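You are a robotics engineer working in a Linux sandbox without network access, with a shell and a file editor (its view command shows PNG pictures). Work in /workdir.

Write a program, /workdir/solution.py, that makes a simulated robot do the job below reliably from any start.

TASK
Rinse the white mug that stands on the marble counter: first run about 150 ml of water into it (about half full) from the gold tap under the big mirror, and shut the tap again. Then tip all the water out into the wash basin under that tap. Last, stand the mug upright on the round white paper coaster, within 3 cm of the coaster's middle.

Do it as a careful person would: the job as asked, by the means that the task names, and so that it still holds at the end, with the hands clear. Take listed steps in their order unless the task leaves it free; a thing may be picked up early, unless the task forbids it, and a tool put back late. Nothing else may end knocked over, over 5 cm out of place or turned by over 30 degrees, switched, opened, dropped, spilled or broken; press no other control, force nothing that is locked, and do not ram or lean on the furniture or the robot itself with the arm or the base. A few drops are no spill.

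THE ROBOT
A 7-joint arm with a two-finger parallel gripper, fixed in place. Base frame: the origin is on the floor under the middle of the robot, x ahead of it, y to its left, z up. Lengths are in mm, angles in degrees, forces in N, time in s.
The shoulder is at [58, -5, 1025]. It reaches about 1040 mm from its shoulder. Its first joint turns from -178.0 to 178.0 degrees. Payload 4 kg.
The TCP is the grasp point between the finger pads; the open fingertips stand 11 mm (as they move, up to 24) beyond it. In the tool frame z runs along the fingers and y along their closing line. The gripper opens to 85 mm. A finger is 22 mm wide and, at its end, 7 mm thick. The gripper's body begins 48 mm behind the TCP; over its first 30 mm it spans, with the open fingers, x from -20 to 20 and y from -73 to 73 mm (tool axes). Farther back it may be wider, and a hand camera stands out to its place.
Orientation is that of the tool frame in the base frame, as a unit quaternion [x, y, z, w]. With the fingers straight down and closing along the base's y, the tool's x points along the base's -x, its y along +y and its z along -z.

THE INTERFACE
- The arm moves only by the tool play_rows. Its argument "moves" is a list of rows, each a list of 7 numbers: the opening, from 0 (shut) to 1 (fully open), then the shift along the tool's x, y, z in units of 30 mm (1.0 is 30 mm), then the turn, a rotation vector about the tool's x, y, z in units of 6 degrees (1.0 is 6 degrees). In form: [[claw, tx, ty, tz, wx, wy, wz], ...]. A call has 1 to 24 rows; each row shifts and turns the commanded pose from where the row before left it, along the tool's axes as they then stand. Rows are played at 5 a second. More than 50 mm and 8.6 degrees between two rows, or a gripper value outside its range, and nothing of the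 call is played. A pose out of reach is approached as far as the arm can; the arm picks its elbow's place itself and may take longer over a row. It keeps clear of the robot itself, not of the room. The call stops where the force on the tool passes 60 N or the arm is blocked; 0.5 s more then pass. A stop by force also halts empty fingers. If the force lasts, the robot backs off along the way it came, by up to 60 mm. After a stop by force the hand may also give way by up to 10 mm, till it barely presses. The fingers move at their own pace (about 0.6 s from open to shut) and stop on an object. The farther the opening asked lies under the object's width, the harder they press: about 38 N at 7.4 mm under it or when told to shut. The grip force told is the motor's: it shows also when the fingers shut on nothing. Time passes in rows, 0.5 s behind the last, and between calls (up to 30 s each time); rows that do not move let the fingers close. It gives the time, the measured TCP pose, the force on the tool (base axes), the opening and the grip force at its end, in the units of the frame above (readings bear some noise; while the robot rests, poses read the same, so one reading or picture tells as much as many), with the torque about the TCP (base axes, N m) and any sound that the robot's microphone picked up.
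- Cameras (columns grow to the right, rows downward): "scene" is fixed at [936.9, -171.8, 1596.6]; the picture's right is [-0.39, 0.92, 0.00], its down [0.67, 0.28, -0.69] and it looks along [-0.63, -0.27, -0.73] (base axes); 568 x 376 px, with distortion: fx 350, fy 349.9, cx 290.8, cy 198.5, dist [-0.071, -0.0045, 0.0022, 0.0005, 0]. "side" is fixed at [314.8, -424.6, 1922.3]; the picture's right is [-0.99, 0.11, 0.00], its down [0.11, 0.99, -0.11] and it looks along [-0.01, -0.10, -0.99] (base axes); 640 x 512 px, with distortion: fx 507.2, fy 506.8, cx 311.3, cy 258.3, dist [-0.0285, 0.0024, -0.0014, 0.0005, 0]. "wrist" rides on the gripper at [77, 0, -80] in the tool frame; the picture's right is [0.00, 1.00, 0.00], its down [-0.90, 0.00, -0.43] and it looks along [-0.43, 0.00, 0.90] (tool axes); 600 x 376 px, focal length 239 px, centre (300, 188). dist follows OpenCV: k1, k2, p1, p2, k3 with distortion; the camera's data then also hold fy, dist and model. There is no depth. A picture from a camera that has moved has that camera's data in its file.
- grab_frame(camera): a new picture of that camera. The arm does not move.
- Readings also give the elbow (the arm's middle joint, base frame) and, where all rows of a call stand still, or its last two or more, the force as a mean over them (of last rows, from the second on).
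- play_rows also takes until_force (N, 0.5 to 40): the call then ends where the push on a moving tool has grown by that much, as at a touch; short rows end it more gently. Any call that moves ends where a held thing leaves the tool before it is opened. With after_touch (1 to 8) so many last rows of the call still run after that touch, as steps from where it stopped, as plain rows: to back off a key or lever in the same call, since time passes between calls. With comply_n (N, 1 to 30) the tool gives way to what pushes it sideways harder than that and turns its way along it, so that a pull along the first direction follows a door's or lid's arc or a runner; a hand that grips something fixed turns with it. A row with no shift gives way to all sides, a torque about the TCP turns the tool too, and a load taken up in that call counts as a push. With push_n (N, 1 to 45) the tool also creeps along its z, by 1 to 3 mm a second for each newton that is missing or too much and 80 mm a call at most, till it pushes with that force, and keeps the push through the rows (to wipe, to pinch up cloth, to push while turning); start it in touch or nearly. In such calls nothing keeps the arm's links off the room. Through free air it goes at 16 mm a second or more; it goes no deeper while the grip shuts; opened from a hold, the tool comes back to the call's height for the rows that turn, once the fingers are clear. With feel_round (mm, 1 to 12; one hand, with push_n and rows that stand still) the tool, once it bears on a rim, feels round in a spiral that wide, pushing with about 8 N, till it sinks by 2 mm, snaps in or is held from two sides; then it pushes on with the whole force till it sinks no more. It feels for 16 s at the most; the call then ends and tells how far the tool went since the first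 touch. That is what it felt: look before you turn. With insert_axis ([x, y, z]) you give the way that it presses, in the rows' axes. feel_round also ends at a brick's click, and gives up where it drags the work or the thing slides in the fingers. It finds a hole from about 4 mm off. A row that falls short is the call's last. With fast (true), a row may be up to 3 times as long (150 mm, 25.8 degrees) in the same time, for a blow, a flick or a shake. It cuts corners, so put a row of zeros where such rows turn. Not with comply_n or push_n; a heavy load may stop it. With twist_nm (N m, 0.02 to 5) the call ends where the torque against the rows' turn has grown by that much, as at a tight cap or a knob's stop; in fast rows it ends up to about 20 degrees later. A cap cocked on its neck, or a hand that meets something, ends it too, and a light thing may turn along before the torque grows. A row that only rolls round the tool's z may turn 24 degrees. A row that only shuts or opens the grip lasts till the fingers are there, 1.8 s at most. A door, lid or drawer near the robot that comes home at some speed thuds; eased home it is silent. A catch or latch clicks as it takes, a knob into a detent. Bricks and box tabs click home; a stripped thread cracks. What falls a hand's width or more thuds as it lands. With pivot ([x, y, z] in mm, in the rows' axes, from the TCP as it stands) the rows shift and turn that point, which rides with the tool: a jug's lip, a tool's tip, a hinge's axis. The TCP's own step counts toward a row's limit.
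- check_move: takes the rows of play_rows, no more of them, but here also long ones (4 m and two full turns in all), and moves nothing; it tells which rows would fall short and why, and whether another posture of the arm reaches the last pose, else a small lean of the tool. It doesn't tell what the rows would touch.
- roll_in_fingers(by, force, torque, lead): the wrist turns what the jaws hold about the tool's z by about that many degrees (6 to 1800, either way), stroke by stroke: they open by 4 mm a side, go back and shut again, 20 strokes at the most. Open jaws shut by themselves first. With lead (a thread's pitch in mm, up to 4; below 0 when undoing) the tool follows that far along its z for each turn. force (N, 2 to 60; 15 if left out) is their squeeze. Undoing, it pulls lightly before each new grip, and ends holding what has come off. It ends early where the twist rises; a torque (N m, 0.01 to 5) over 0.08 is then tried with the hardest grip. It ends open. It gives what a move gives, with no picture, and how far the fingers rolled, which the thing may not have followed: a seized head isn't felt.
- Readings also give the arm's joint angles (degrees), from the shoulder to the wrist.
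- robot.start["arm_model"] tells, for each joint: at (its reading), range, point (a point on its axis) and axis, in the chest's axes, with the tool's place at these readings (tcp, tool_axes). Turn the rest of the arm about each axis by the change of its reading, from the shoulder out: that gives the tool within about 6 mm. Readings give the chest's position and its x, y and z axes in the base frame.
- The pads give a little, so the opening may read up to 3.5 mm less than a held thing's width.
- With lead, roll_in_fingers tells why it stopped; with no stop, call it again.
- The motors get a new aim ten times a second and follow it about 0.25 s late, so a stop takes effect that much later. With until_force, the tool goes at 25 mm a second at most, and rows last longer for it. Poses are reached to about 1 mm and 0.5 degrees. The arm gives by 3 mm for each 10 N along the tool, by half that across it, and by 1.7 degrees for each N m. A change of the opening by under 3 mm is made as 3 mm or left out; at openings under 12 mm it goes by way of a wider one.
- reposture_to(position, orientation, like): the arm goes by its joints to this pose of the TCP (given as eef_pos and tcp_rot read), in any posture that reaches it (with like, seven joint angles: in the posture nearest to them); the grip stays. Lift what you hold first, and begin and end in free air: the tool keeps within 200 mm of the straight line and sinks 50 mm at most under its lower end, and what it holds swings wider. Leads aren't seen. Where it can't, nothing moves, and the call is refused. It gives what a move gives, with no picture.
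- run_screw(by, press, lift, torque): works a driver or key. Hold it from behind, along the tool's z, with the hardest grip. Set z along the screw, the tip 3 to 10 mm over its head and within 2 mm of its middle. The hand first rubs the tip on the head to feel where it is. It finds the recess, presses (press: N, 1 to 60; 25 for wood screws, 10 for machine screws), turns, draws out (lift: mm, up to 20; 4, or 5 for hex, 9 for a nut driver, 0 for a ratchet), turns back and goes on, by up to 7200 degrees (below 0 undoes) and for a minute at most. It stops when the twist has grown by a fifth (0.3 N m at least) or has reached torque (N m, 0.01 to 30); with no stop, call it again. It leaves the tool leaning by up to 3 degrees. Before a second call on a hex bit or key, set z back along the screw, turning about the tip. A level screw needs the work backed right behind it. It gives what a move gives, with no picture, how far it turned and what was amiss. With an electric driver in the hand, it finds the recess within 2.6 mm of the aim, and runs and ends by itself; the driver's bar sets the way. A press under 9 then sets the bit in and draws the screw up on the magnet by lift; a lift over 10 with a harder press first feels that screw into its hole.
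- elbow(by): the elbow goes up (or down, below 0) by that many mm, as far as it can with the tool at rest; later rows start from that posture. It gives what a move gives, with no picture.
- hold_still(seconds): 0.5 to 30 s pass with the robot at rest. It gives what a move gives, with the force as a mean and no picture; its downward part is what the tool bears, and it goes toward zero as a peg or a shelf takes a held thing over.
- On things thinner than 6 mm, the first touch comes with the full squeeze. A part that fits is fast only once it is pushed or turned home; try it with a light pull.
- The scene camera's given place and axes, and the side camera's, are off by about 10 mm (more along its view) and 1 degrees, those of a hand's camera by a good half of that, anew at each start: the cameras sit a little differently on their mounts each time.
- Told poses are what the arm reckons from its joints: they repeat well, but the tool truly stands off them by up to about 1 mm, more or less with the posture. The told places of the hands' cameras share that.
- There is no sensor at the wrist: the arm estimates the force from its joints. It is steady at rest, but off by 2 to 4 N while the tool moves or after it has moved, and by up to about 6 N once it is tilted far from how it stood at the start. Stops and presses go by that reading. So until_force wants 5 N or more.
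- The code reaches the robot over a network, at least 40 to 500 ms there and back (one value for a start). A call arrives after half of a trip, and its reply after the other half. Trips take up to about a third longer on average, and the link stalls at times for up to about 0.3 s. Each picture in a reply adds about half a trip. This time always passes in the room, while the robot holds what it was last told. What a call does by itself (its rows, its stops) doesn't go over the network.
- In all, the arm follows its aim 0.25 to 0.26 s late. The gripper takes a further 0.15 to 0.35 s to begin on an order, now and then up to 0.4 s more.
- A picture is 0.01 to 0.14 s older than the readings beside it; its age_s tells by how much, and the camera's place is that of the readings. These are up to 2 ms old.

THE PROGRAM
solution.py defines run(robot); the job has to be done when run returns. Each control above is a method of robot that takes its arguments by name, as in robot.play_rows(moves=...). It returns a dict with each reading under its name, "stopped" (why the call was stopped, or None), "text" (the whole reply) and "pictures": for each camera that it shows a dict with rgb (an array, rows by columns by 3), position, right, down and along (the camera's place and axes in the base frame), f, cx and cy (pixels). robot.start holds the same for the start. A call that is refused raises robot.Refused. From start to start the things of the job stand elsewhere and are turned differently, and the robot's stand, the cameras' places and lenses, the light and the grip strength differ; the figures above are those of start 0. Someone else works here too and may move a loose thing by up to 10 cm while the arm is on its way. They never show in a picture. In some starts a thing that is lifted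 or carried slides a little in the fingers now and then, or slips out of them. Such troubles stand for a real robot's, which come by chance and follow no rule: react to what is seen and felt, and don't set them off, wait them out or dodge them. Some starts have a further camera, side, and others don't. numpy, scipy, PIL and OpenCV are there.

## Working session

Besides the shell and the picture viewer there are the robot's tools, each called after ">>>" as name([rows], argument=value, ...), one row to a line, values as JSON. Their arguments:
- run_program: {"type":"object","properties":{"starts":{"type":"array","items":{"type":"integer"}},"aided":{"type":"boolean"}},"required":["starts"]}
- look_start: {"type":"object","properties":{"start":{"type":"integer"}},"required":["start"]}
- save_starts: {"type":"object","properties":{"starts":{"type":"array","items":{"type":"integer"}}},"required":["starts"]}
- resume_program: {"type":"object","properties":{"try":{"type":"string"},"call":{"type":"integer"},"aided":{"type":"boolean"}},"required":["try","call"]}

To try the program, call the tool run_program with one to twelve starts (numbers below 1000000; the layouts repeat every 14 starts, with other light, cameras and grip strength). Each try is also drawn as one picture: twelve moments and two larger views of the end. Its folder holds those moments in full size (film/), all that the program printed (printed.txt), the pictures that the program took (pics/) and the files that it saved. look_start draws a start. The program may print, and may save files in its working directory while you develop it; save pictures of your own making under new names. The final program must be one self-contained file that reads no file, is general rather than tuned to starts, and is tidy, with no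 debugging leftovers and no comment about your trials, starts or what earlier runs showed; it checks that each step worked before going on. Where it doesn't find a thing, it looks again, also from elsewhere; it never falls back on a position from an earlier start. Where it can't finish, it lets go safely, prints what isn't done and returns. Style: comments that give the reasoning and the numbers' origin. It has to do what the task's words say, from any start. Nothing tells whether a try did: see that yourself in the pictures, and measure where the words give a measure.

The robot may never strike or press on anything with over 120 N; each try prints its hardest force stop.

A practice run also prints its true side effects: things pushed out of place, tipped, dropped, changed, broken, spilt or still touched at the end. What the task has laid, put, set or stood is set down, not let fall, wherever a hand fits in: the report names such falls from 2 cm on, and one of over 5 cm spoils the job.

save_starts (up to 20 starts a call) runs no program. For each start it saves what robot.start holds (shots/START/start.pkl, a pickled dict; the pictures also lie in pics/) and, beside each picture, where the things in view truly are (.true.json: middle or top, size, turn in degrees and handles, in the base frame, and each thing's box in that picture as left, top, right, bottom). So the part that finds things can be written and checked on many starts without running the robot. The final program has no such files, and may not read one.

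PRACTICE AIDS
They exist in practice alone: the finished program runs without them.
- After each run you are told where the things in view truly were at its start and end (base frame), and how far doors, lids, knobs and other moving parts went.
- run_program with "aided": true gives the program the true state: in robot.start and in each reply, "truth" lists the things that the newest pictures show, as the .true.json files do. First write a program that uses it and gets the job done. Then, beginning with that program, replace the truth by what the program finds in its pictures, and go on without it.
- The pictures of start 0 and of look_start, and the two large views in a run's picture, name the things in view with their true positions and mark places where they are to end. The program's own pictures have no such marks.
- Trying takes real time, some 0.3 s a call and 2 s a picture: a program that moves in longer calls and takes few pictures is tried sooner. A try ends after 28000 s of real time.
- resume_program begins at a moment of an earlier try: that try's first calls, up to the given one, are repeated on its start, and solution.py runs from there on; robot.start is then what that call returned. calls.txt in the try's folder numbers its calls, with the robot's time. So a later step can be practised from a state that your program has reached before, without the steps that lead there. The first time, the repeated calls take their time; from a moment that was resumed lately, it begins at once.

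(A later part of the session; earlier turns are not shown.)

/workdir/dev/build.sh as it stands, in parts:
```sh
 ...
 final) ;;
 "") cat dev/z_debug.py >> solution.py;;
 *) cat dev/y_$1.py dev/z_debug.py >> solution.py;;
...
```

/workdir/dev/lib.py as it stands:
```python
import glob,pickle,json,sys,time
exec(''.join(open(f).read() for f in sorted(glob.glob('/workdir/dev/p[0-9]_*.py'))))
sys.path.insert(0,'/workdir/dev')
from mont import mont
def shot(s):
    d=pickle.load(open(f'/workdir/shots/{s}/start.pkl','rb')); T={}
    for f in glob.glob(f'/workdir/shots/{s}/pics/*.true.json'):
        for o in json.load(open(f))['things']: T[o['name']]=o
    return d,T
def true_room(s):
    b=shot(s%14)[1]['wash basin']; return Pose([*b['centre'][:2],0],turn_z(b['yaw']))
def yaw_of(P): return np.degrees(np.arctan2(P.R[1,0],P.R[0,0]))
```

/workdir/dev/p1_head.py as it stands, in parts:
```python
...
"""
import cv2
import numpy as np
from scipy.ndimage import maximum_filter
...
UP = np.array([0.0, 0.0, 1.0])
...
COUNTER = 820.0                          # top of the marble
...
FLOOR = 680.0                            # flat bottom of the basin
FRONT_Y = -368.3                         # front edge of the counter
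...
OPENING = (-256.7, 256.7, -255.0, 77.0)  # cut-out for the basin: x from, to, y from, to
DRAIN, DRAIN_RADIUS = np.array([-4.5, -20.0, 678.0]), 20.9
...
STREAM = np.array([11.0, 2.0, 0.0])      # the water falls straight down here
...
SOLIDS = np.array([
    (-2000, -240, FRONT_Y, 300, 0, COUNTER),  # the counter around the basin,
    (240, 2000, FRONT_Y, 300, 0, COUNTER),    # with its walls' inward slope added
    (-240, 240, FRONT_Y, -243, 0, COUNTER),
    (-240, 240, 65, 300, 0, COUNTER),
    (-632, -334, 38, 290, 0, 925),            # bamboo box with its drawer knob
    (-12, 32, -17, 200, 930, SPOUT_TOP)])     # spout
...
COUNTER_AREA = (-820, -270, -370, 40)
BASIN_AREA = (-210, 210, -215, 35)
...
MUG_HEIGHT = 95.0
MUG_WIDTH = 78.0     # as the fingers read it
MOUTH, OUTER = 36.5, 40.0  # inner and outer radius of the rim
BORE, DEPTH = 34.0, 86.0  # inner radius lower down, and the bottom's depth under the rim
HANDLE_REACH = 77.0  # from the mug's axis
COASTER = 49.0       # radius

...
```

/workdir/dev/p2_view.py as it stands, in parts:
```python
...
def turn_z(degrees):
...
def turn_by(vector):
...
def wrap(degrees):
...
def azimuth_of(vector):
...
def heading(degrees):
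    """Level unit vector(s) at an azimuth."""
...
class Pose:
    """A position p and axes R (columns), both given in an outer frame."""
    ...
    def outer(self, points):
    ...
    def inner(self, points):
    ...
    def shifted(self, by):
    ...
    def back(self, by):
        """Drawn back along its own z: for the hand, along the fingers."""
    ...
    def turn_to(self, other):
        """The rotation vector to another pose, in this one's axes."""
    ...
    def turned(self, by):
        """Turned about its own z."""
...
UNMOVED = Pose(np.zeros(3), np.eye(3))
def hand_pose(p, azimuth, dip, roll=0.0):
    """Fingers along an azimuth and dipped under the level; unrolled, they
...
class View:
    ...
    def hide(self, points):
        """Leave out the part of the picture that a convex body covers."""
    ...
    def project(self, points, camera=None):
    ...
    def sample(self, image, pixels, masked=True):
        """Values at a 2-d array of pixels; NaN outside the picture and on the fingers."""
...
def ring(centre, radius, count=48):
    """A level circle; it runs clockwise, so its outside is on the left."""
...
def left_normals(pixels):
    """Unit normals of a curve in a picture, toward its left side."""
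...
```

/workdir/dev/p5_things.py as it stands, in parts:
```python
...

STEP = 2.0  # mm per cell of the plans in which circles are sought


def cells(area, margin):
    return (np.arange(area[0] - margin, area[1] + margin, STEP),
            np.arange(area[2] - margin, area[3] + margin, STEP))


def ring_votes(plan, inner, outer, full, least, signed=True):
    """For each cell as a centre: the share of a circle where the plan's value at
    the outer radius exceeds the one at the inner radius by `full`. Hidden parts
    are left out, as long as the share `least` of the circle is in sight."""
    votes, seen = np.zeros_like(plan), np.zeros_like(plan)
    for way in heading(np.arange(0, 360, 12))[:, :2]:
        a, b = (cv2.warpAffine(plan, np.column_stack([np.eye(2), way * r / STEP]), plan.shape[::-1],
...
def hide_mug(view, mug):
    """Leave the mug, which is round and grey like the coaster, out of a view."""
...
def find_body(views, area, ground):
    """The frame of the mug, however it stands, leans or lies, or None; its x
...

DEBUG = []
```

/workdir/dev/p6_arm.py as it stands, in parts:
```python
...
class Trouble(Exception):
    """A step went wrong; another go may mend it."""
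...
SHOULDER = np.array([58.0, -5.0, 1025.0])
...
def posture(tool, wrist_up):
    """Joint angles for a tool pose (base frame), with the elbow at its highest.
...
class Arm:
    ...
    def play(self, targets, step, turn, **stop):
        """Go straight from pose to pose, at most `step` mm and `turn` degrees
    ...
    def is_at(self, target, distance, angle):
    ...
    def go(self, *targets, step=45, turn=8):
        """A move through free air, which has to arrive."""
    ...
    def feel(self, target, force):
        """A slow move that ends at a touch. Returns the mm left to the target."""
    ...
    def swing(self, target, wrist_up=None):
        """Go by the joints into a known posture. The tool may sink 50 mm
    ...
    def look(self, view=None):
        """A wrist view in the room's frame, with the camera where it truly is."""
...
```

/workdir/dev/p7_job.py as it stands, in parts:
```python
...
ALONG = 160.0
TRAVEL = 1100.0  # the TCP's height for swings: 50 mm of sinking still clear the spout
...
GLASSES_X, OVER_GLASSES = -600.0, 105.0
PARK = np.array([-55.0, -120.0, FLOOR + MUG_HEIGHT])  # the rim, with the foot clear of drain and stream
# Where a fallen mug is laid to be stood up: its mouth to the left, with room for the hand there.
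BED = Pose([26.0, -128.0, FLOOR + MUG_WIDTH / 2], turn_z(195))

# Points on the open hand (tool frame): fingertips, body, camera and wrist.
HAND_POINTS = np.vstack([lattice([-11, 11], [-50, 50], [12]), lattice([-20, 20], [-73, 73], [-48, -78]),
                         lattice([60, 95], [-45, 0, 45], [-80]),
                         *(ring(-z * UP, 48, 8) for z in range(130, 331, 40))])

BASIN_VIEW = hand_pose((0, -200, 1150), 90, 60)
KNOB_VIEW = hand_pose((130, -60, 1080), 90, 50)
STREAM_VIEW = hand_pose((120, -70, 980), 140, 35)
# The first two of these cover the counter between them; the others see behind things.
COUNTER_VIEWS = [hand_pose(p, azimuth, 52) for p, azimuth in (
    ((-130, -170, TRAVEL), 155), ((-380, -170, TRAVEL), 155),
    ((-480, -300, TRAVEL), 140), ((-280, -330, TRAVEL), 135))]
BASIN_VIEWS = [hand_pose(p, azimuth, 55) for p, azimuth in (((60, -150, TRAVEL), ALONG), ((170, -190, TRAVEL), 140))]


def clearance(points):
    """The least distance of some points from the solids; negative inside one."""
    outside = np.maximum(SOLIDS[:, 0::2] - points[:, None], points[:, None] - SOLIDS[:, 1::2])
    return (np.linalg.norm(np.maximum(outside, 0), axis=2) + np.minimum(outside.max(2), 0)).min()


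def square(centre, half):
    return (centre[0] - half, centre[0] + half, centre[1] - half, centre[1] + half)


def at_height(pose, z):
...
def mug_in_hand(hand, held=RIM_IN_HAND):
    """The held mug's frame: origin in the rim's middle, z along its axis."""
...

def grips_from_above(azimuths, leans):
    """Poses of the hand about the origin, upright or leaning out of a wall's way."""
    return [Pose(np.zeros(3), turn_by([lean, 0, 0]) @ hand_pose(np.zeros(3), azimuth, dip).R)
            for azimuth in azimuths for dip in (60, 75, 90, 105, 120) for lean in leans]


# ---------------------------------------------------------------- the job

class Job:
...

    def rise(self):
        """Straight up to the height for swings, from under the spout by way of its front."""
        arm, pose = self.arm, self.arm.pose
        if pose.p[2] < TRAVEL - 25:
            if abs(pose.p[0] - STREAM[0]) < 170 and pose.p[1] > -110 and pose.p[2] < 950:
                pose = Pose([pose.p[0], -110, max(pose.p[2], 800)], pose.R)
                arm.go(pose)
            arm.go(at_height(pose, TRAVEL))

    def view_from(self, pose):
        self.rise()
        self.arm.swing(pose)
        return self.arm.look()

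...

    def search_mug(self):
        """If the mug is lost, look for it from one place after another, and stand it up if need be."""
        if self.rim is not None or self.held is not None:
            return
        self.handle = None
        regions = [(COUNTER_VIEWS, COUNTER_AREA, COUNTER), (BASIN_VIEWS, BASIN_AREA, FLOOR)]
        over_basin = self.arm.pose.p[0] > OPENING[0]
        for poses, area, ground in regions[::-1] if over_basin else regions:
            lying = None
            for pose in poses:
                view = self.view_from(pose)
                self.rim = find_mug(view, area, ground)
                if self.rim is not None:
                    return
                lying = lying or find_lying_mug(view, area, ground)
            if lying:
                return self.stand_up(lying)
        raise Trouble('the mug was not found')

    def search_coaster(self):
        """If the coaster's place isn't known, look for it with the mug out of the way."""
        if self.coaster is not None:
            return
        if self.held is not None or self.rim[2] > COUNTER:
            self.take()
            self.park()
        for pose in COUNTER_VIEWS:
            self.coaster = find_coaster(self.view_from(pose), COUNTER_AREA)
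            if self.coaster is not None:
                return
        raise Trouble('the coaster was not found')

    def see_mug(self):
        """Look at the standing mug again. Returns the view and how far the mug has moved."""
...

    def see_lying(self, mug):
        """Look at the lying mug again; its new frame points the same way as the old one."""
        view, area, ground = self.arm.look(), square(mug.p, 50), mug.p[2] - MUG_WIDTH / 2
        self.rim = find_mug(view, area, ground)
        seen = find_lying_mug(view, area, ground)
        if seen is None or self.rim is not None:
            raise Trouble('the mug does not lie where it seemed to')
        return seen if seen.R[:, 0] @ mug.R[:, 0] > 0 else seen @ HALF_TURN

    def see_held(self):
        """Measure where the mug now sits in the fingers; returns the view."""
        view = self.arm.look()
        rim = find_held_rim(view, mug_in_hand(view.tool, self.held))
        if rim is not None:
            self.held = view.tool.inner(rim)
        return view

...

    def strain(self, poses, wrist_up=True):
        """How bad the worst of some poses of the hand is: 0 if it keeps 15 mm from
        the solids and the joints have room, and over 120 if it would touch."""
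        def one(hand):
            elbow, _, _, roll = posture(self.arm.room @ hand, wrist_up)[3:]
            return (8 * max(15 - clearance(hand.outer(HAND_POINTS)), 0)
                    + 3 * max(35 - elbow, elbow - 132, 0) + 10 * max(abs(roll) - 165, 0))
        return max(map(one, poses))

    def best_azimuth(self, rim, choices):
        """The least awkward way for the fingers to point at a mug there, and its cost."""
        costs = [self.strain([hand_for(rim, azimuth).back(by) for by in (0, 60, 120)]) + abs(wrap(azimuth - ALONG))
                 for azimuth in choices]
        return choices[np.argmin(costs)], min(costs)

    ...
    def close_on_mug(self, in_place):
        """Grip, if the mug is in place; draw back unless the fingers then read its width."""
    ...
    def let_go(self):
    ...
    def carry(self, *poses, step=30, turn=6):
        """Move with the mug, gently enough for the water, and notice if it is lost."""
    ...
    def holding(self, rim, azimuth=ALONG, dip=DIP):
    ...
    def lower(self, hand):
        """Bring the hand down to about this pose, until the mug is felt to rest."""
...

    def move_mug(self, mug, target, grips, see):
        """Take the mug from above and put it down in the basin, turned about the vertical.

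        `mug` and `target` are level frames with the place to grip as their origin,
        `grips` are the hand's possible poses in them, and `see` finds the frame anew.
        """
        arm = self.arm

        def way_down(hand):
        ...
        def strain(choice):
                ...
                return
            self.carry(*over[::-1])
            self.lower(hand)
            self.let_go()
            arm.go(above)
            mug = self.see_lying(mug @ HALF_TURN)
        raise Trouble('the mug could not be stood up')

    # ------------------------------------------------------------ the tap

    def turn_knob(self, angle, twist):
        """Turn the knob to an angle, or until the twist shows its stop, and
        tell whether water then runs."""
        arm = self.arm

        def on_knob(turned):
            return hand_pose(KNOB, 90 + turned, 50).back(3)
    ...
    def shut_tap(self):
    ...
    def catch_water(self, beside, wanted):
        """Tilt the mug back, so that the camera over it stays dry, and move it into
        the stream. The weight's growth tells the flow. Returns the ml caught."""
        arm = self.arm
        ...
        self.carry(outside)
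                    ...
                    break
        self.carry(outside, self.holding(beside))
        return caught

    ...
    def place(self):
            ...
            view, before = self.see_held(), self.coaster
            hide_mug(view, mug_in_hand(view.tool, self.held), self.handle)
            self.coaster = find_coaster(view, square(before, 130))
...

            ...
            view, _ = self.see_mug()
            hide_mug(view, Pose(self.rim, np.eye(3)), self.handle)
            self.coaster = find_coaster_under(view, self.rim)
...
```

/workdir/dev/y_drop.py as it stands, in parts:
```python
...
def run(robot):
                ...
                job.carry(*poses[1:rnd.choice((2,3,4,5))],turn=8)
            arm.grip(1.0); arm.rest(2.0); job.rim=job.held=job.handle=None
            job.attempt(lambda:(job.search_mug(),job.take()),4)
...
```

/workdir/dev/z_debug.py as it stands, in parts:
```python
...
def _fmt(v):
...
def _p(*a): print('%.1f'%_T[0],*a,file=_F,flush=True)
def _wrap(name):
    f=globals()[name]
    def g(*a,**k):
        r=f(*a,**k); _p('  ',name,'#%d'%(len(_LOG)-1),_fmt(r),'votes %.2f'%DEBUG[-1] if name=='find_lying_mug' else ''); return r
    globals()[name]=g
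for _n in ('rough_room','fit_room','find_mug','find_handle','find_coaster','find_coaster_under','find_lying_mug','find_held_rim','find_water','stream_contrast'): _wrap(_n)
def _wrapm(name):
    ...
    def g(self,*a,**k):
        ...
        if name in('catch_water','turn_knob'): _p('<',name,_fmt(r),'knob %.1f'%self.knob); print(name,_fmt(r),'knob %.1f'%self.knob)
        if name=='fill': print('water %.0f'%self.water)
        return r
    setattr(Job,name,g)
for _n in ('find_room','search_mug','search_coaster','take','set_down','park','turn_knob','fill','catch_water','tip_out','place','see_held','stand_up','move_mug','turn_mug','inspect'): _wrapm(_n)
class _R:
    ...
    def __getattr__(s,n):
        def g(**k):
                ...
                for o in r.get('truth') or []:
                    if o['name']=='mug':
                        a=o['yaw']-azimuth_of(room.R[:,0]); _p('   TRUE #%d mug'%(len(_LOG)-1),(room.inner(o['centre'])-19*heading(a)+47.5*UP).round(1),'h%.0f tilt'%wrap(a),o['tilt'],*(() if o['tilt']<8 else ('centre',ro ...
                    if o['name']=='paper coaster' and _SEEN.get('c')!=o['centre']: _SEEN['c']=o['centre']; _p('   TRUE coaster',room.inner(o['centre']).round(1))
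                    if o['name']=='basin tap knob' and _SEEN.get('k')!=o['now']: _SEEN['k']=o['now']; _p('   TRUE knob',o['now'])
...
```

```bash
cd /workdir && python3 - <<'E'
s=open('dev/p5_things.py').read()
s=s.replace('''STEP = 2.0  # mm per cell of the plans in which circles are sought

''','''STEP = 2.0  # mm per cell of the plans in which circles are sought


def handle_curve(grown, angles):
    """The handle is a band 14 mm wide and 8 mm thick, bent to about half an ellipse."""
    a = np.radians(angles)
    return np.column_stack([OUTER + (33 + grown) * np.abs(np.sin(a)) ** 0.8, 0 * a, (31 + grown) * np.cos(a) - 46])


# Points on the mug in its own frame: origin in the rim's middle, z up its axis, x toward the handle.
BODY = np.vstack([ring(np.zeros(3), OUTER + 2, 16), ring(-MUG_HEIGHT * UP, OUTER - 1, 16)])
HANDLE = np.vstack([handle_curve(grown, np.linspace(0, 180, 13)) + [0, y, 0] for grown in (-4, 4) for y in (-7, 7)])

''')
s=s.replace('''DEBUG = []
''','''def turn_to_handle(views, mug):
    """The mug's frame turned about its axis so that x points at the handle."""
    azimuths = np.arange(0, 360, 3.0)
    curves = np.array([mug.turned(azimuth).outer(handle_curve(0, np.linspace(20, 160, 21))) for azimuth in azimuths])
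    total = 0
    for view in views:
        view = copy.deepcopy(view)
        view.hide(mug.outer(BODY))
        view.hide(ring(DRAIN, 36))
        pixels = view.project(curves)
        across = left_normals(pixels) * 13 * view.focal / view.camera.inner(curves)[..., 2:]
        left, grey, right = (view.sample(view.warmth, pixels + side * across) for side in (1, 0, -1))
        votes = np.clip((np.fmin(left, right) - grey) / 0.06, -1, 1) + np.clip((np.nanmedian(grey, 0) - grey) / 0.12, -1, 1)
        total = total + np.nansum(votes, 1) / np.maximum(np.isfinite(votes).sum(1), 12)
    total = sum(np.roll(total, k) for k in range(-2, 3))
    return mug.turned(azimuths[np.argmax(total)])


DEBUG = []
''')
open('dev/p5_things.py','w').write(s)
s=open('dev/p1_head.py').read()
s=s.replace('import cv2\n','import copy\n\nimport cv2\n')
s=s.replace("HANDLE_REACH = 77.0  # from the mug's axis\n","")
s=s.replace('''    (-632, -334, 38, 290, 0, 925),''','''    (-240, 240, FRONT_Y, 300, 0, FLOOR),
    (-632, -334, 38, 290, 0, 925),''')
open('dev/p1_head.py','w').write(s)

s=open('dev/p7_job.py').read()
a=s.index('# Where a fallen mug is laid'); b=s.index('# Points on the open hand')
s=s[:a]+'''STAGE = np.array([-55.0, -135.0, 880.0])  # the TCP where the mug has room to be turned every way
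'''+'\n'+s[b:]
s=s.replace('''                         *(ring(-z * UP, 48, 8) for z in range(130, 331, 40))])
''','''                         *(ring(-z * UP, 48, 8) for z in range(130, 331, 40))])
# What the hand sweeps through as it comes and closes: fingertips, their links, body and camera.
HAND_BOXES = np.array([(-11, 11, *y, -200, z) for side in (-1, 1)
                       for y, z in ((sorted((39 * side, 50 * side)), 12), (sorted((39 * side, 73 * side)), -15))]
                      + [(-20, 95, -73, 73, -200, -48)])
''')
s=s.replace('''BASIN_VIEWS = [hand_pose(p, azimuth, 55) for p, azimuth in (((60, -150, TRAVEL), ALONG), ((170, -190, TRAVEL), 140))]
''','''BASIN_VIEWS = [hand_pose((x, y, TRAVEL), azimuth, dip) for x, y, azimuth, dip in (
    (190, -190, 140, 55), (20, -130, 130, 62), (0, -300, 100, 55), (-210, -200, 80, 62))]
''')
a=s.index('def clearance(points)'); b=s.index('def square(')
s=s[:a]+'''def clearance(points, boxes=SOLIDS):
    """The least distance of some points from some boxes; negative inside one."""
    outside = np.maximum(boxes[:, 0::2] - points[:, None], points[:, None] - boxes[:, 1::2])
    return (np.linalg.norm(np.maximum(outside, 0), axis=2) + np.minimum(outside.max(2), 0)).min()


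'''+s[b:]
a=s.index('def grips_from_above'); b=s.index('# ---------------------------------------------------------------- the job')
s=s[:a]+'''def between(a, b, count):
    """Poses at even steps from one to another, as the arm goes."""
    return [Pose(a.p + (b.p - a.p) * s, a.R @ turn_by(a.turn_to(b) * s)) for s in np.linspace(0, 1, count)]


def all_grips():
    """The hand's poses, in the mug's frame, that take it across its body near
    either end and stay off the handle. They are as deep as the usual grip."""
    ends = (UNMOVED, Pose(-MUG_HEIGHT * UP, turn_by([180, 0, 0])))
    grips = [end @ hand_pose(-26.5 * UP, azimuth, dip, roll).back(6) for end in ends
             for azimuth in range(0, 360, 15) for dip in (0, 33, 45, 67, 90) for roll in (0, 180)[:1 + (dip < 90)]]
    return [grip for grip in grips if clearance(grip.inner(HANDLE), HAND_BOXES) > 2]


# Where a mug that the usual grip cannot take may be put, and the cost of what is then left to do:
# upright, best with its handle toward the hand; or, if it is upside down, first on its side.
RESTS = ([(Pose(PARK, turn_z(ALONG + 180 + by)), cost) for turn, cost in ((10, 0), (40, 30), (90, 150), (150, 150))
          for by in (-turn, turn)]
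         + [(hand_pose([-20, -130, FLOOR + MUG_WIDTH / 2], azimuth, 0, roll).back(-MUG_HEIGHT / 2), 300)
            for azimuth in (0, 180) for roll in (-115, 115)])  # lying, the handle droops by 25 degrees


def way_in(hand):
    """The empty hand's stops on its way to a grip."""
    return [Pose([STAGE[0], -200, TRAVEL], hand.R), hand.back(130), hand]


def way_over(hand, goal):
    """The hand's stops with the mug: over the plug or the glasses to the stage, round, and down."""
    lifted = hand.shifted((OVER_GLASSES if hand.p[0] < GLASSES_X else 40) * UP)
    return [lifted, Pose([*STAGE[:2], lifted.p[2]], hand.R), Pose(STAGE, hand.R),
            Pose(STAGE, goal.R), goal.shifted(40 * UP)]


'''+s[b:]
a=s.index('    def rise(self)'); b=s.index('    def view_from')
s=s[:a]+'''    def rise(self):
        """Up to the height for swings, from under the spout by way of its front."""
        arm, pose = self.arm, self.arm.pose
        if pose.p[2] < TRAVEL - 25:
            if abs(pose.p[0] - STREAM[0]) < 170 and pose.p[1] > -110 and pose.p[2] < 950:
                arm.go(Pose([pose.p[0], -110, max(pose.p[2], 810)], pose.R))
            # Rising turns the last joint by up to 50 degrees, so it is rolled away from its limit.
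            roll = arm.reading['joint angles'][6]
            arm.go(Pose([pose.p[0], min(pose.p[1], -200), TRAVEL], pose.R).turned(roll - np.clip(roll, -110, 110)))

'''+s[b:]
a=s.index('    def search_mug(self)'); b=s.index('    def search_coaster')
s=s[:a]+'''    def search_mug(self):
        """If the mug is lost, shut the tap, find the mug and stand it up if need be."""
        for _ in range(4):
            if self.rim is not None or self.held is not None:
                return
            self.handle = None
            regions = [(COUNTER_VIEWS, COUNTER_AREA, COUNTER), (BASIN_VIEWS, BASIN_AREA, FLOOR)]
            if self.arm.pose.p[0] > OPENING[0]:
                regions.reverse()
            self.shut_tap()
            for poses, area, ground in regions:
                views = [self.view_from(pose) for pose in poses]
                mug = find_body(views, area, ground)
                if mug:
                    break
            else:
                raise Trouble('the mug was not found')
            if mug.R[2, 2] > np.cos(np.radians(8)):
                self.rim = np.array([*mug.p[:2], ground + MUG_HEIGHT])
            else:
                self.stand_up(mug, views, ground)
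        raise Trouble('the mug could not be stood up')

'''+s[b:]
a=s.index('    def see_lying'); b=s.index('    def see_held')
s=s[:a]+s[b:]
a=s.index('    def strain(self'); b=s.index('    def best_azimuth')
s=s[:a]+'''    def strain(self, poses, wrist_up=True, points=HAND_POINTS):
        """How bad the worst of some poses of the hand is: 0 if it keeps 15 mm from
        the solids and the joints have room, and over 120 if it would touch."""
        def one(hand):
            elbow, twist, bend, roll = posture(self.arm.room @ hand, wrist_up)[3:]
            cost = 3 * max(35 - elbow, elbow - 132, 0) + 10 * max(abs(roll) - 165, abs(bend) - 112, 0)
            if not wrist_up:  # a straight wrist spins the joints on both its sides
                cost += 4 * max(20 - bend, abs(twist) - 140, 0)
            return cost + 8 * max(15 - clearance(hand.outer(points)), 0)
        return max(map(one, poses))

'''+s[b:]
a=s.index('    def move_mug(self'); b=s.index('    # ------------------------------------------------------------ the tap')
s=s[:a]+'''    def plan_move(self, mug):
        """The grip and the mug's new place that are least awkward for the whole move."""
        choices = []
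        for grip in all_grips():
            hand = mug @ grip
            if hand.R[2, 2] > -0.45:  # flatter fingers bring the wrist down on the counter
                continue
            top, near, _ = way_in(hand)
            there = self.strain(between(top, near, 4) + between(near, hand, 3), False)
            if there > 120:
                continue
            # A grip that the hand is lined up for is kept, unless another is clearly better.
            there += 60 * (1 + hand.R[2, 2]) - 40 * self.arm.is_at(near, 40, 12)
            points = np.vstack([HAND_POINTS, grip.inner(BODY), grip.inner(HANDLE[::4])])
            for rest, cost in RESTS:
                goal = rest @ grip
                if goal.R[2, 2] < -0.45:
                    way = way_over(hand, goal)
                    over = max(self.strain(way[1:] + between(*way[2:4], 9), False, points),
                               self.strain([goal, goal.back(110)], False))
                    if over < 120:
                        choices.append((there + over + 60 * (1 + goal.R[2, 2]) + cost, grip, rest))
        if not choices:
            raise Trouble('the hand has no room at the mug')
        return min(choices, key=lambda choice: choice[0])[1:]

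    def move_mug(self, mug, see):
        """Take the mug, which is given by its frame, and put it down handier in the
        basin. `see` finds the frame anew from where the hand is."""
        arm = self.arm
        for looks in range(4):
            grip, rest = self.plan_move(mug)
            top, near, hand = way_in(mug @ grip)
            if looks and arm.is_at(near, 40, 20):
                break
            self.rise()
            arm.swing(top, wrist_up=False)
            arm.go(near)
            mug = see(mug)
        else:
            raise Trouble('the pictures of the mug do not agree')
        self.rim = self.handle = None
        arm.go(near, hand.back(60))
        # The fingertips stand 11 mm beyond the TCP, so they pass the widest part even 4 mm short.
        self.close_on_mug(arm.feel(hand, 8) < 4)
        try:
            self.carry(*way_over(hand, rest @ grip), turn=8)
            self.lower(rest @ grip)
        except Trouble:
            if arm.claw == 0:  # still held: straight down until it rests
                arm.feel(at_height(arm.pose, FLOOR + 30), 10)
                self.let_go()
            raise
        self.let_go()
        if rest.R[2, 2] > 0.9:
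            self.rim, self.handle = rest.p, azimuth_of(rest.R[:, 0])

    def turn_mug(self):
        """Move the standing mug to where the usual grip can take it."""
        def see(mug):
            self.see_mug()
            return Pose(self.rim, mug.R)

        self.move_mug(Pose(self.rim, turn_z(self.handle)), see)

    def stand_up(self, mug, views, ground):
        """Right the mug that these views show to have fallen."""
        def see(mug):
            views.extend(2 * [self.arm.look()])  # the near view counts double
            mug = find_body(views, square(mug.outer(-MUG_HEIGHT / 2 * UP), 40), ground)
            if mug is None:
                raise Trouble('the mug does not lie where it seemed to')
            return turn_to_handle(views, mug)

        self.water = 0.0
        self.move_mug(turn_to_handle(views, mug), see)

'''+s[b:]
s=s.replace("hide_mug(view, mug_in_hand(view.tool, self.held), self.handle)","hide_mug(view, mug_in_hand(view.tool, self.held).turned(self.handle))")
s=s.replace("hide_mug(view, Pose(self.rim, np.eye(3)), self.handle)","hide_mug(view, Pose(self.rim, turn_z(self.handle)))")
s=s.replace('''        self.carry(outside, self.holding(beside))
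        return caught''','''        arm.play([outside], 30, 6)  # at once, whatever the elbow does
        self.carry(self.holding(beside))
        return caught''')
open('dev/p7_job.py','w').write(s)
E
cat > dev/t_plan.py <<'E'
from lib import *
class R: 
    start=shot(0)[0]
print(len(all_grips()))
rng=np.random.default_rng(1)
def frames():
    k=rng.choice(['lying','lying','lying','down','up','tilt','counter'])
    x,y=rng.uniform(-165,165),rng.uniform(-175,0); a=rng.uniform(0,360)
    if k=='lying': return k,hand_pose([x,y,FLOOR+39],a,0,rng.choice([-115,115])).back(-47.5)
    if k=='counter': return k,hand_pose([rng.uniform(-600,-320),rng.uniform(-300,-40),COUNTER+39],a,0,rng.choice([-115,115])).back(-47.5)
    if k=='down': return k,Pose([x,y,FLOOR],turn_z(a)@turn_by([180,0,0]))
    if k=='up': return k,Pose([x,y,FLOOR+95],turn_z(a))
    b=rng.uniform(0,360); return k,hand_pose([*(DRAIN[:2]+33*heading(b)[:2]),737],b,-66,a).back(-47.5)
from collections import Counter
C=Counter()
for n in range(int(sys.argv[1])):
    s=n%14; job=Job(R); job.arm.room=true_room(s); k,m=frames(); t=time.time()
    try:
        g,r=job.plan_move(m); res='up%+.0f'%abs(wrap(azimuth_of(r.R[:,0])-340)) if r.R[2,2]>.9 else 'lay'
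    except Trouble as e: res='NONE'; print(s,k,m.outer([0,0,-47.5]).round(),m.R[:,2].round(1))
    C[k,res]+=1; C['t']+=time.time()-t
print(sorted(C.items(),key=str))
E
cd dev && python3 t_plan.py 100
```

```text
240
5 down [  83. -126.  728.] [ 0.  0. -1.]
7 down [ -74. -147.  728.] [-0. -0. -1.]
9 lying [ 138. -168.  719.] [-1.  -0.2  0. ]
6 down [-121.  -86.  728.] [-0. -0. -1.]
12 down [-99.  -2. 728.] [-0. -0. -1.]
8 down [153. -80. 728.] [-0. -0. -1.]
[('t', 77.67277646064758), ((np.str_('counter'), 'lay'), 6), ((np.str_('counter'), 'up+10'), 1), ((np.str_('counter'), 'up+90'), 6), ((np.str_('down'), 'NONE'), 5), ((np.str_('down'), 'lay'), 11), ((np.str_('lying'), 'NONE'), 1), ((np.str_('lying'), 'lay'), 30), ((np.str_('lying'), 'up+10'), 4), ((np.str_('lying'), 'up+150'), 6), ((np.str_('lying'), 'up+40'), 1), ((np.str_('lying'), 'up+90'), 5), ((np.str_('tilt'), 'up+10'), 11), ((np.str_('up'), 'up+10'), 13)]
```

```bash
cd /workdir/dev && cat > t_plan2.py <<'E'
from lib import *
class R: 
    start=shot(0)[0]
def name(r): return 'up%+.0f'%wrap(azimuth_of(r.R[:,0])-340) if r.R[2,2]>.9 else 'lay%.0f%s'%(azimuth_of(r.R[:,2]),'+-'[int(r.R[1,0]<0)])
for s in range(14):
    job=Job(R); job.arm.room=true_room(s); out=[]
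    for r,c in RESTS:
        if c<150: continue
        try: out.append(name(r)+'>'+name(job.plan_move(r)[1]))
        except Trouble: out.append(name(r)+'>NONE')
    d=[]
    for a in range(0,360,60):
        try: d.append(name(job.plan_move(Pose([*PARK[:2],FLOOR],turn_z(a)@turn_by([180,0,0])))[1])[:3])
        except Trouble: d.append('NONE')
    print(s,job.arm.room.inner(SHOULDER).round()[:2],' '.join(out),'|',*d)
E
python3 t_plan2.py
```

```text
0 [ 113. -619.] up-90>up-10 up+90>up-10 up-150>up+10 up+150>up-10 lay0+>up+90 lay0->up-10 lay180->up-90 lay180+>up-10 | lay lay lay NONE lay lay
1 [-117. -530.] up-90>up-10 up+90>up-10 up-150>up+10 up+150>up-10 lay0+>up+10 lay0->up-40 lay180->up+40 lay180+>up-40 | lay lay lay NONE lay lay
2 [ 226. -616.] up-90>up+10 up+90>up-10 up-150>up-10 up+150>up-10 lay0+>up-90 lay0->up-10 lay180->lay0+ lay180+>up-10 | lay NONE lay NONE lay NONE
3 [ 213. -569.] up-90>up+10 up+90>up-10 up-150>up-10 up+150>up-10 lay0+>up+90 lay0->up-10 lay180->up-90 lay180+>up-10 | lay NONE lay NONE lay NONE
4 [ 213. -669.] up-90>up+10 up+90>up-10 up-150>up-10 up+150>up-10 lay0+>up-90 lay0->up-10 lay180->lay0+ lay180+>up-10 | lay NONE lay NONE lay NONE
5 [ 163. -669.] up-90>up-10 up+90>up-10 up-150>up+10 up+150>up-10 lay0+>up-90 lay0->up-10 lay180->lay0+ lay180+>up-10 | lay NONE lay NONE lay NONE
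6 [ 163. -669.] up-90>up-10 up+90>up-10 up-150>up+10 up+150>up-10 lay0+>up-90 lay0->up-10 lay180->lay0+ lay180+>up-10 | lay NONE lay NONE lay NONE
7 [ 263. -569.] up-90>up+10 up+90>up-10 up-150>up-10 up+150>up-10 lay0+>up-90 lay0->up-10 lay180->lay0+ lay180+>up-10 | lay NONE lay NONE lay NONE
8 [ -74. -516.] up-90>up-10 up+90>up-10 up-150>up+10 up+150>up-10 lay0+>up+40 lay0->up-40 lay180->up+40 lay180+>up-40 | lay lay lay NONE lay lay
9 [ 213. -669.] up-90>up+10 up+90>up-10 up-150>up-10 up+150>up-10 lay0+>up-90 lay0->up-10 lay180->lay0+ lay180+>up-10 | lay NONE lay NONE lay NONE
10 [ 113. -619.] up-90>up-10 up+90>up-10 up-150>up+10 up+150>up-10 lay0+>up+90 lay0->up-10 lay180->up-90 lay180+>up-10 | lay lay lay NONE lay lay
11 [ 163. -619.] up-90>up+10 up+90>up-10 up-150>up-10 up+150>up-10 lay0+>up+90 lay0->up-10 lay180->up-90 lay180+>up-10 | lay NONE lay NONE lay NONE
12 [  76. -566.] up-90>up-10 up+90>up-10 up-150>up+10 up+150>up-10 lay0+>up+40 lay0->up-10 lay180->up-90 lay180+>up-40 | lay lay lay NONE lay lay
13 [ 163. -619.] up-90>up+10 up+90>up-10 up-150>up-10 up+150>up-10 lay0+>up+90 lay0->up-10 lay180->up-90 lay180+>up-10 | lay NONE lay NONE lay NONE
```

```bash
cd /workdir && python3 - <<'E'
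s=open('dev/p7_job.py').read()
a=s.index('# Where a mug that the usual grip'); b=s.index('def way_in(hand)')
s=s[:a]+'''def rests():
    """Where to put a mug that the usual grip cannot take, and the cost of what is then left to do."""
    for turn, cost in ((10, 0), (40, 30), (90, 150), (150, 150)):  # best with its handle toward the hand
        yield from ((Pose(PARK, turn_z(ALONG + 180 + by)), cost) for by in (-turn, turn))
    # If it cannot be stood up in one move, on its side. The handle then droops by 25 degrees;
    # with the handle on the mouth's right, standing it up turns the handle toward the hand.
    for roll, cost in ((115, 250), (-115, 320), (70, 330), (-70, 400), (20, 400)):
        yield from ((hand_pose([-20, -130, FLOOR + MUG_WIDTH / 2], azimuth, 0, roll).back(-MUG_HEIGHT / 2), cost)
                    for azimuth in (0, 180))


'''+s[b:]
s=s.replace('in RESTS:','in rests():')
open('dev/p7_job.py','w').write(s)
E
cd dev; sed -i 's/in RESTS:/in list(rests())[:12]:/; s/c<150/c<200/' t_plan2.py; python3 t_plan2.py | cut -c1-150; python3 -c "
from lib import *
r=hand_pose([0,0,0],0,0,115); print(r.R[:,0])"
```

```text
0 [ 113. -619.] lay0->up-10 lay180+>up-10 lay0+>up+90 lay180->up-90 | lay lay lay lay lay lay
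1 [-117. -530.] lay0->up-40 lay180+>up-40 lay0+>up+10 lay180->up+40 | lay lay lay lay lay lay
2 [ 226. -616.] lay0->up-10 lay180+>up-10 lay0+>up-90 lay180->lay0+ | lay NONE lay lay lay lay
3 [ 213. -569.] lay0->up-10 lay180+>up-10 lay0+>up+90 lay180->up-90 | lay NONE lay lay lay lay
4 [ 213. -669.] lay0->up-10 lay180+>up-10 lay0+>up-90 lay180->lay0+ | lay NONE lay lay lay lay
5 [ 163. -669.] lay0->up-10 lay180+>up-10 lay0+>up-90 lay180->up-90 | lay NONE lay lay lay lay
6 [ 163. -669.] lay0->up-10 lay180+>up-10 lay0+>up-90 lay180->up-90 | lay NONE lay lay lay lay
7 [ 263. -569.] lay0->up-10 lay180+>up-10 lay0+>up-90 lay180->lay0+ | lay NONE lay lay lay lay
8 [ -74. -516.] lay0->up-40 lay180+>up-40 lay0+>up+40 lay180->up+40 | lay lay lay lay lay lay
9 [ 213. -669.] lay0->up-10 lay180+>up-10 lay0+>up-90 lay180->lay0+ | lay NONE lay lay lay lay
10 [ 113. -619.] lay0->up-10 lay180+>up-10 lay0+>up+90 lay180->up-90 | lay lay lay lay lay lay
11 [ 163. -619.] lay0->up-10 lay180+>up-10 lay0+>up+90 lay180->up-90 | lay NONE lay lay lay lay
12 [  76. -566.] lay0->up-10 lay180+>up-40 lay0+>up+40 lay180->up-90 | lay lay lay lay lay lay
13 [ 163. -619.] lay0->up-10 lay180+>up-10 lay0+>up+90 lay180->up-90 | lay NONE lay lay lay lay
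[ 0.         -0.90630779 -0.42261826]
```

```bash
cd /workdir && python3 - <<'E'
s=open('dev/p7_job.py').read()
s=s.replace('''                    for azimuth in (0, 180))

''','''                    for azimuth in (0, 180))
    # Failing that, still upside down, but turned so that it can be laid on its side next.
    yield Pose([*PARK[:2], FLOOR], turn_z(90) @ turn_by([180, 0, 0])), 600

''')
open('dev/p7_job.py','w').write(s)
s=open('dev/z_debug.py').read()
s=s.replace("""'votes %.2f'%DEBUG[-1] if name=='find_lying_mug' else '')""","""'votes %.2f'%DEBUG[-1] if name=='find_body' else '',_cmp(r) if name in('find_body','turn_to_handle') and r else '')""")
s=s.replace("'find_lying_mug',","'find_body','turn_to_handle',")
s=s.replace("def _wrap(name):",'''def _true(room,tr):
    c,h=room.inner(tr['centre']),room.inner(tr['handles'][0]); yaw=tr['yaw']-azimuth_of(room.R[:,0])
    def RR(x): return Rotation.from_euler('ZYX',x,degrees=True).as_matrix()
    def res(x):
        R=RR(x); return np.r_[R@[53.5,0,7.7]-(h-c),np.degrees(np.arccos(np.clip(R[2,2],-1,1)))-tr['tilt'],wrap(x[0]-yaw)*1.5]
    R=RR(min((least_squares(res,[yaw,1,r0+1.]) for r0 in (0,60,120,180,-60,-120)),key=lambda f:f.cost).x); return Pose(c+R@[-19,0,47.5],R)
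def _cmp(r):
    M=_SEEN.get('m')
    if not M: return ''
    M=_true(_JOB[0].arm.room,M); ang=lambda a,b: np.degrees(np.arccos(np.clip(a@b,-1,1)))
    return 'ERR %s axis %.0f handle %.0f'%((r.outer([0,0,-47.5])-M.outer([0,0,-47.5])).round(1),ang(r.R[:,2],M.R[:,2]),ang(r.R[:,0],M.R[:,0]))
def _wrap(name):''')
s=s.replace("""                    if o['name']=='mug':
""","""                    if o['name']=='mug':
                        _SEEN['m']=o
""")
s=s.replace("""        if name=='fill':""","""        if name=='plan_move': _p('   plan hand',_fmt(a[0]@r[0]),'dip %.0f'%-np.degrees(np.arcsin((a[0]@r[0]).R[2,2])),'rest z',r[1].R[:,2].round(1),'x',r[1].R[:,0].round(1))
        if name=='fill':""")
s=s.replace("'stand_up',","'stand_up','plan_move',")
open('dev/z_debug.py','w').write(s)
s=open('dev/y_drop.py').read()
s=s.replace("arm.grip(1.0); arm.rest(2.0)","arm.grip(1.0); arm.rest(1.0)")
open('dev/y_drop.py','w').write(s)
E
cat dev/build.sh; dev/build.sh drop; python3 -m pyflakes solution.py 2>/dev/null | head
```

```text
#!/bin/sh
cd /workdir
cat dev/p[0-9]_*.py > solution.py
case "$1" in
 final) ;;
 "") cat dev/z_debug.py >> solution.py;;
 *) cat dev/y_$1.py dev/z_debug.py >> solution.py;;
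esac
python3 -m pyflakes solution.py 2>/dev/null; python3 -c "import ast;ast.parse(open('solution.py').read())"
```

>>> run_program(starts=[0,4,9], aided=true)

```text
start 0: the program ran to its end; ended at 102 s after 51 calls; force stops 0; side effects: none; picture: runs/015_start0/film.png
truly, at the start (base frame, mm): mug middle [517.0, -416.0, 867.0], turned 180.0 degrees; wash basin middle [171.0, -624.0, 601.0], turned 180.0 degrees; right coaster top [676.0, -440.0, 820.0], turned 164.0 degrees
truly, at the end (base frame, mm): mug middle [164.0, -510.0, 727.0], turned -143.0 degrees; wash basin middle [171.0, -624.0, 601.0], turned 180.0 degrees; right coaster top [676.0, -440.0, 820.0], turned 164.0 degrees; basin tap knob middle [60.0, -798.0, 879.0], turned to 0.0 degrees (shut 0.0, open 90.0)
truly, parts that move: bamboo box drawer slides from 0 (shut) to 150 (open) mm: 0 at the start, 0 to 0 on the way, 0 at the end; basin tap knob turns from 0 (shut) to 90 (open) degrees: 0 at the start, 0 to 0 on the way, 0 at the end; wash basin stopper turns from 0 (shut) to 90 (open) degrees: 90 at the start, 90 to 90 on the way, 90 at the end; top supply drawer slides from 0 (shut) to 360 (open) mm: 0 at the start, 0 to 0 on the way, 0 at the end; left cleaning cupboard door turns from 0 (shut) to 100 (open) degrees: 0 at the start, 0 to 0 on the way, 0 at the end; right cleaning cupboard door turns from 0 (shut) to 100 (open) degrees: 0 at the start, 0 to 0 on the way, 0 at the end
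DROP fill
Trying again, as the mug was moved.
FAILED the mug slipped out of the fingers
t 101.8

start 4: the program ran to its end; ended at 162 s after 72 calls; force stops 0; side effects: mug was dropped, not set down; mug was let fall 9 cm into its place; picture: runs/015_start4/film.png
truly, at the start (base frame, mm): mug middle [726.0, -500.0, 867.0], turned 180.0 degrees; wash basin middle [271.0, -674.0, 601.0], turned -180.0 degrees; right coaster top [608.0, -643.0, 820.0], turned 1.0 degrees
truly, at the end (base frame, mm): mug middle [372.0, -501.0, 727.0], turned 88.0 degrees; wash basin middle [271.0, -674.0, 601.0], turned -180.0 degrees; right coaster top [608.0, -643.0, 820.0], turned 1.0 degrees
truly, parts that move: bamboo box drawer slides from 0 (shut) to 150 (open) mm: 0 at the start, 0 to 0 on the way, 0 at the end; basin tap knob turns from 0 (shut) to 90 (open) degrees: 0 at the start, 0 to 0 on the way, 0 at the end; wash basin stopper turns from 0 (shut) to 90 (open) degrees: 90 at the start, 90 to 90 on the way, 90 at the end
DROP pour
Trying again, as the mug's handle was not found.
Trying again, as the mug's handle was not found.
Trying again, as the mug's handle was not found.
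FAILED the mug's handle was not found
t 161.8

start 9: the program ran to its end; ended at 585 s after 215 calls; force stops 0; side effects: mug was dropped, not set down; picture: runs/015_start9/film.png
truly, at the start (base frame, mm): mug middle [672.0, -608.0, 867.0], turned 180.0 degrees; wash basin middle [271.0, -674.0, 601.0], turned 180.0 degrees; right coaster top [658.0, -501.0, 820.0], turned -45.0 degrees; paper coaster middle [658.0, -501.0, 820.0], turned -65.0 degrees
truly, at the end (base frame, mm): mug middle [309.0, -550.0, 727.0], turned 164.0 degrees; wash basin middle [271.0, -674.0, 601.0], turned 180.0 degrees; right coaster top [658.0, -501.0, 820.0], turned -45.0 degrees; basin tap knob middle [160.0, -848.0, 879.0], turned to 0.0 degrees (shut 0.0, open 90.0)
truly, parts that move: bamboo box drawer slides from 0 (shut) to 150 (open) mm: 0 at the start, 0 to 0 on the way, 0 at the end; basin tap knob turns from 0 (shut) to 90 (open) degrees: 0 at the start, 0 to 0 on the way, 0 at the end; wash basin stopper turns from 0 (shut) to 90 (open) degrees: 90 at the start, 90 to 90 on the way, 90 at the end
DROP edge
Trying again, as a pose was out of reach.
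recovered 343.2
DROP pour
recovered 499.7
DROP edge
recovered 572.3
t 584.5
```

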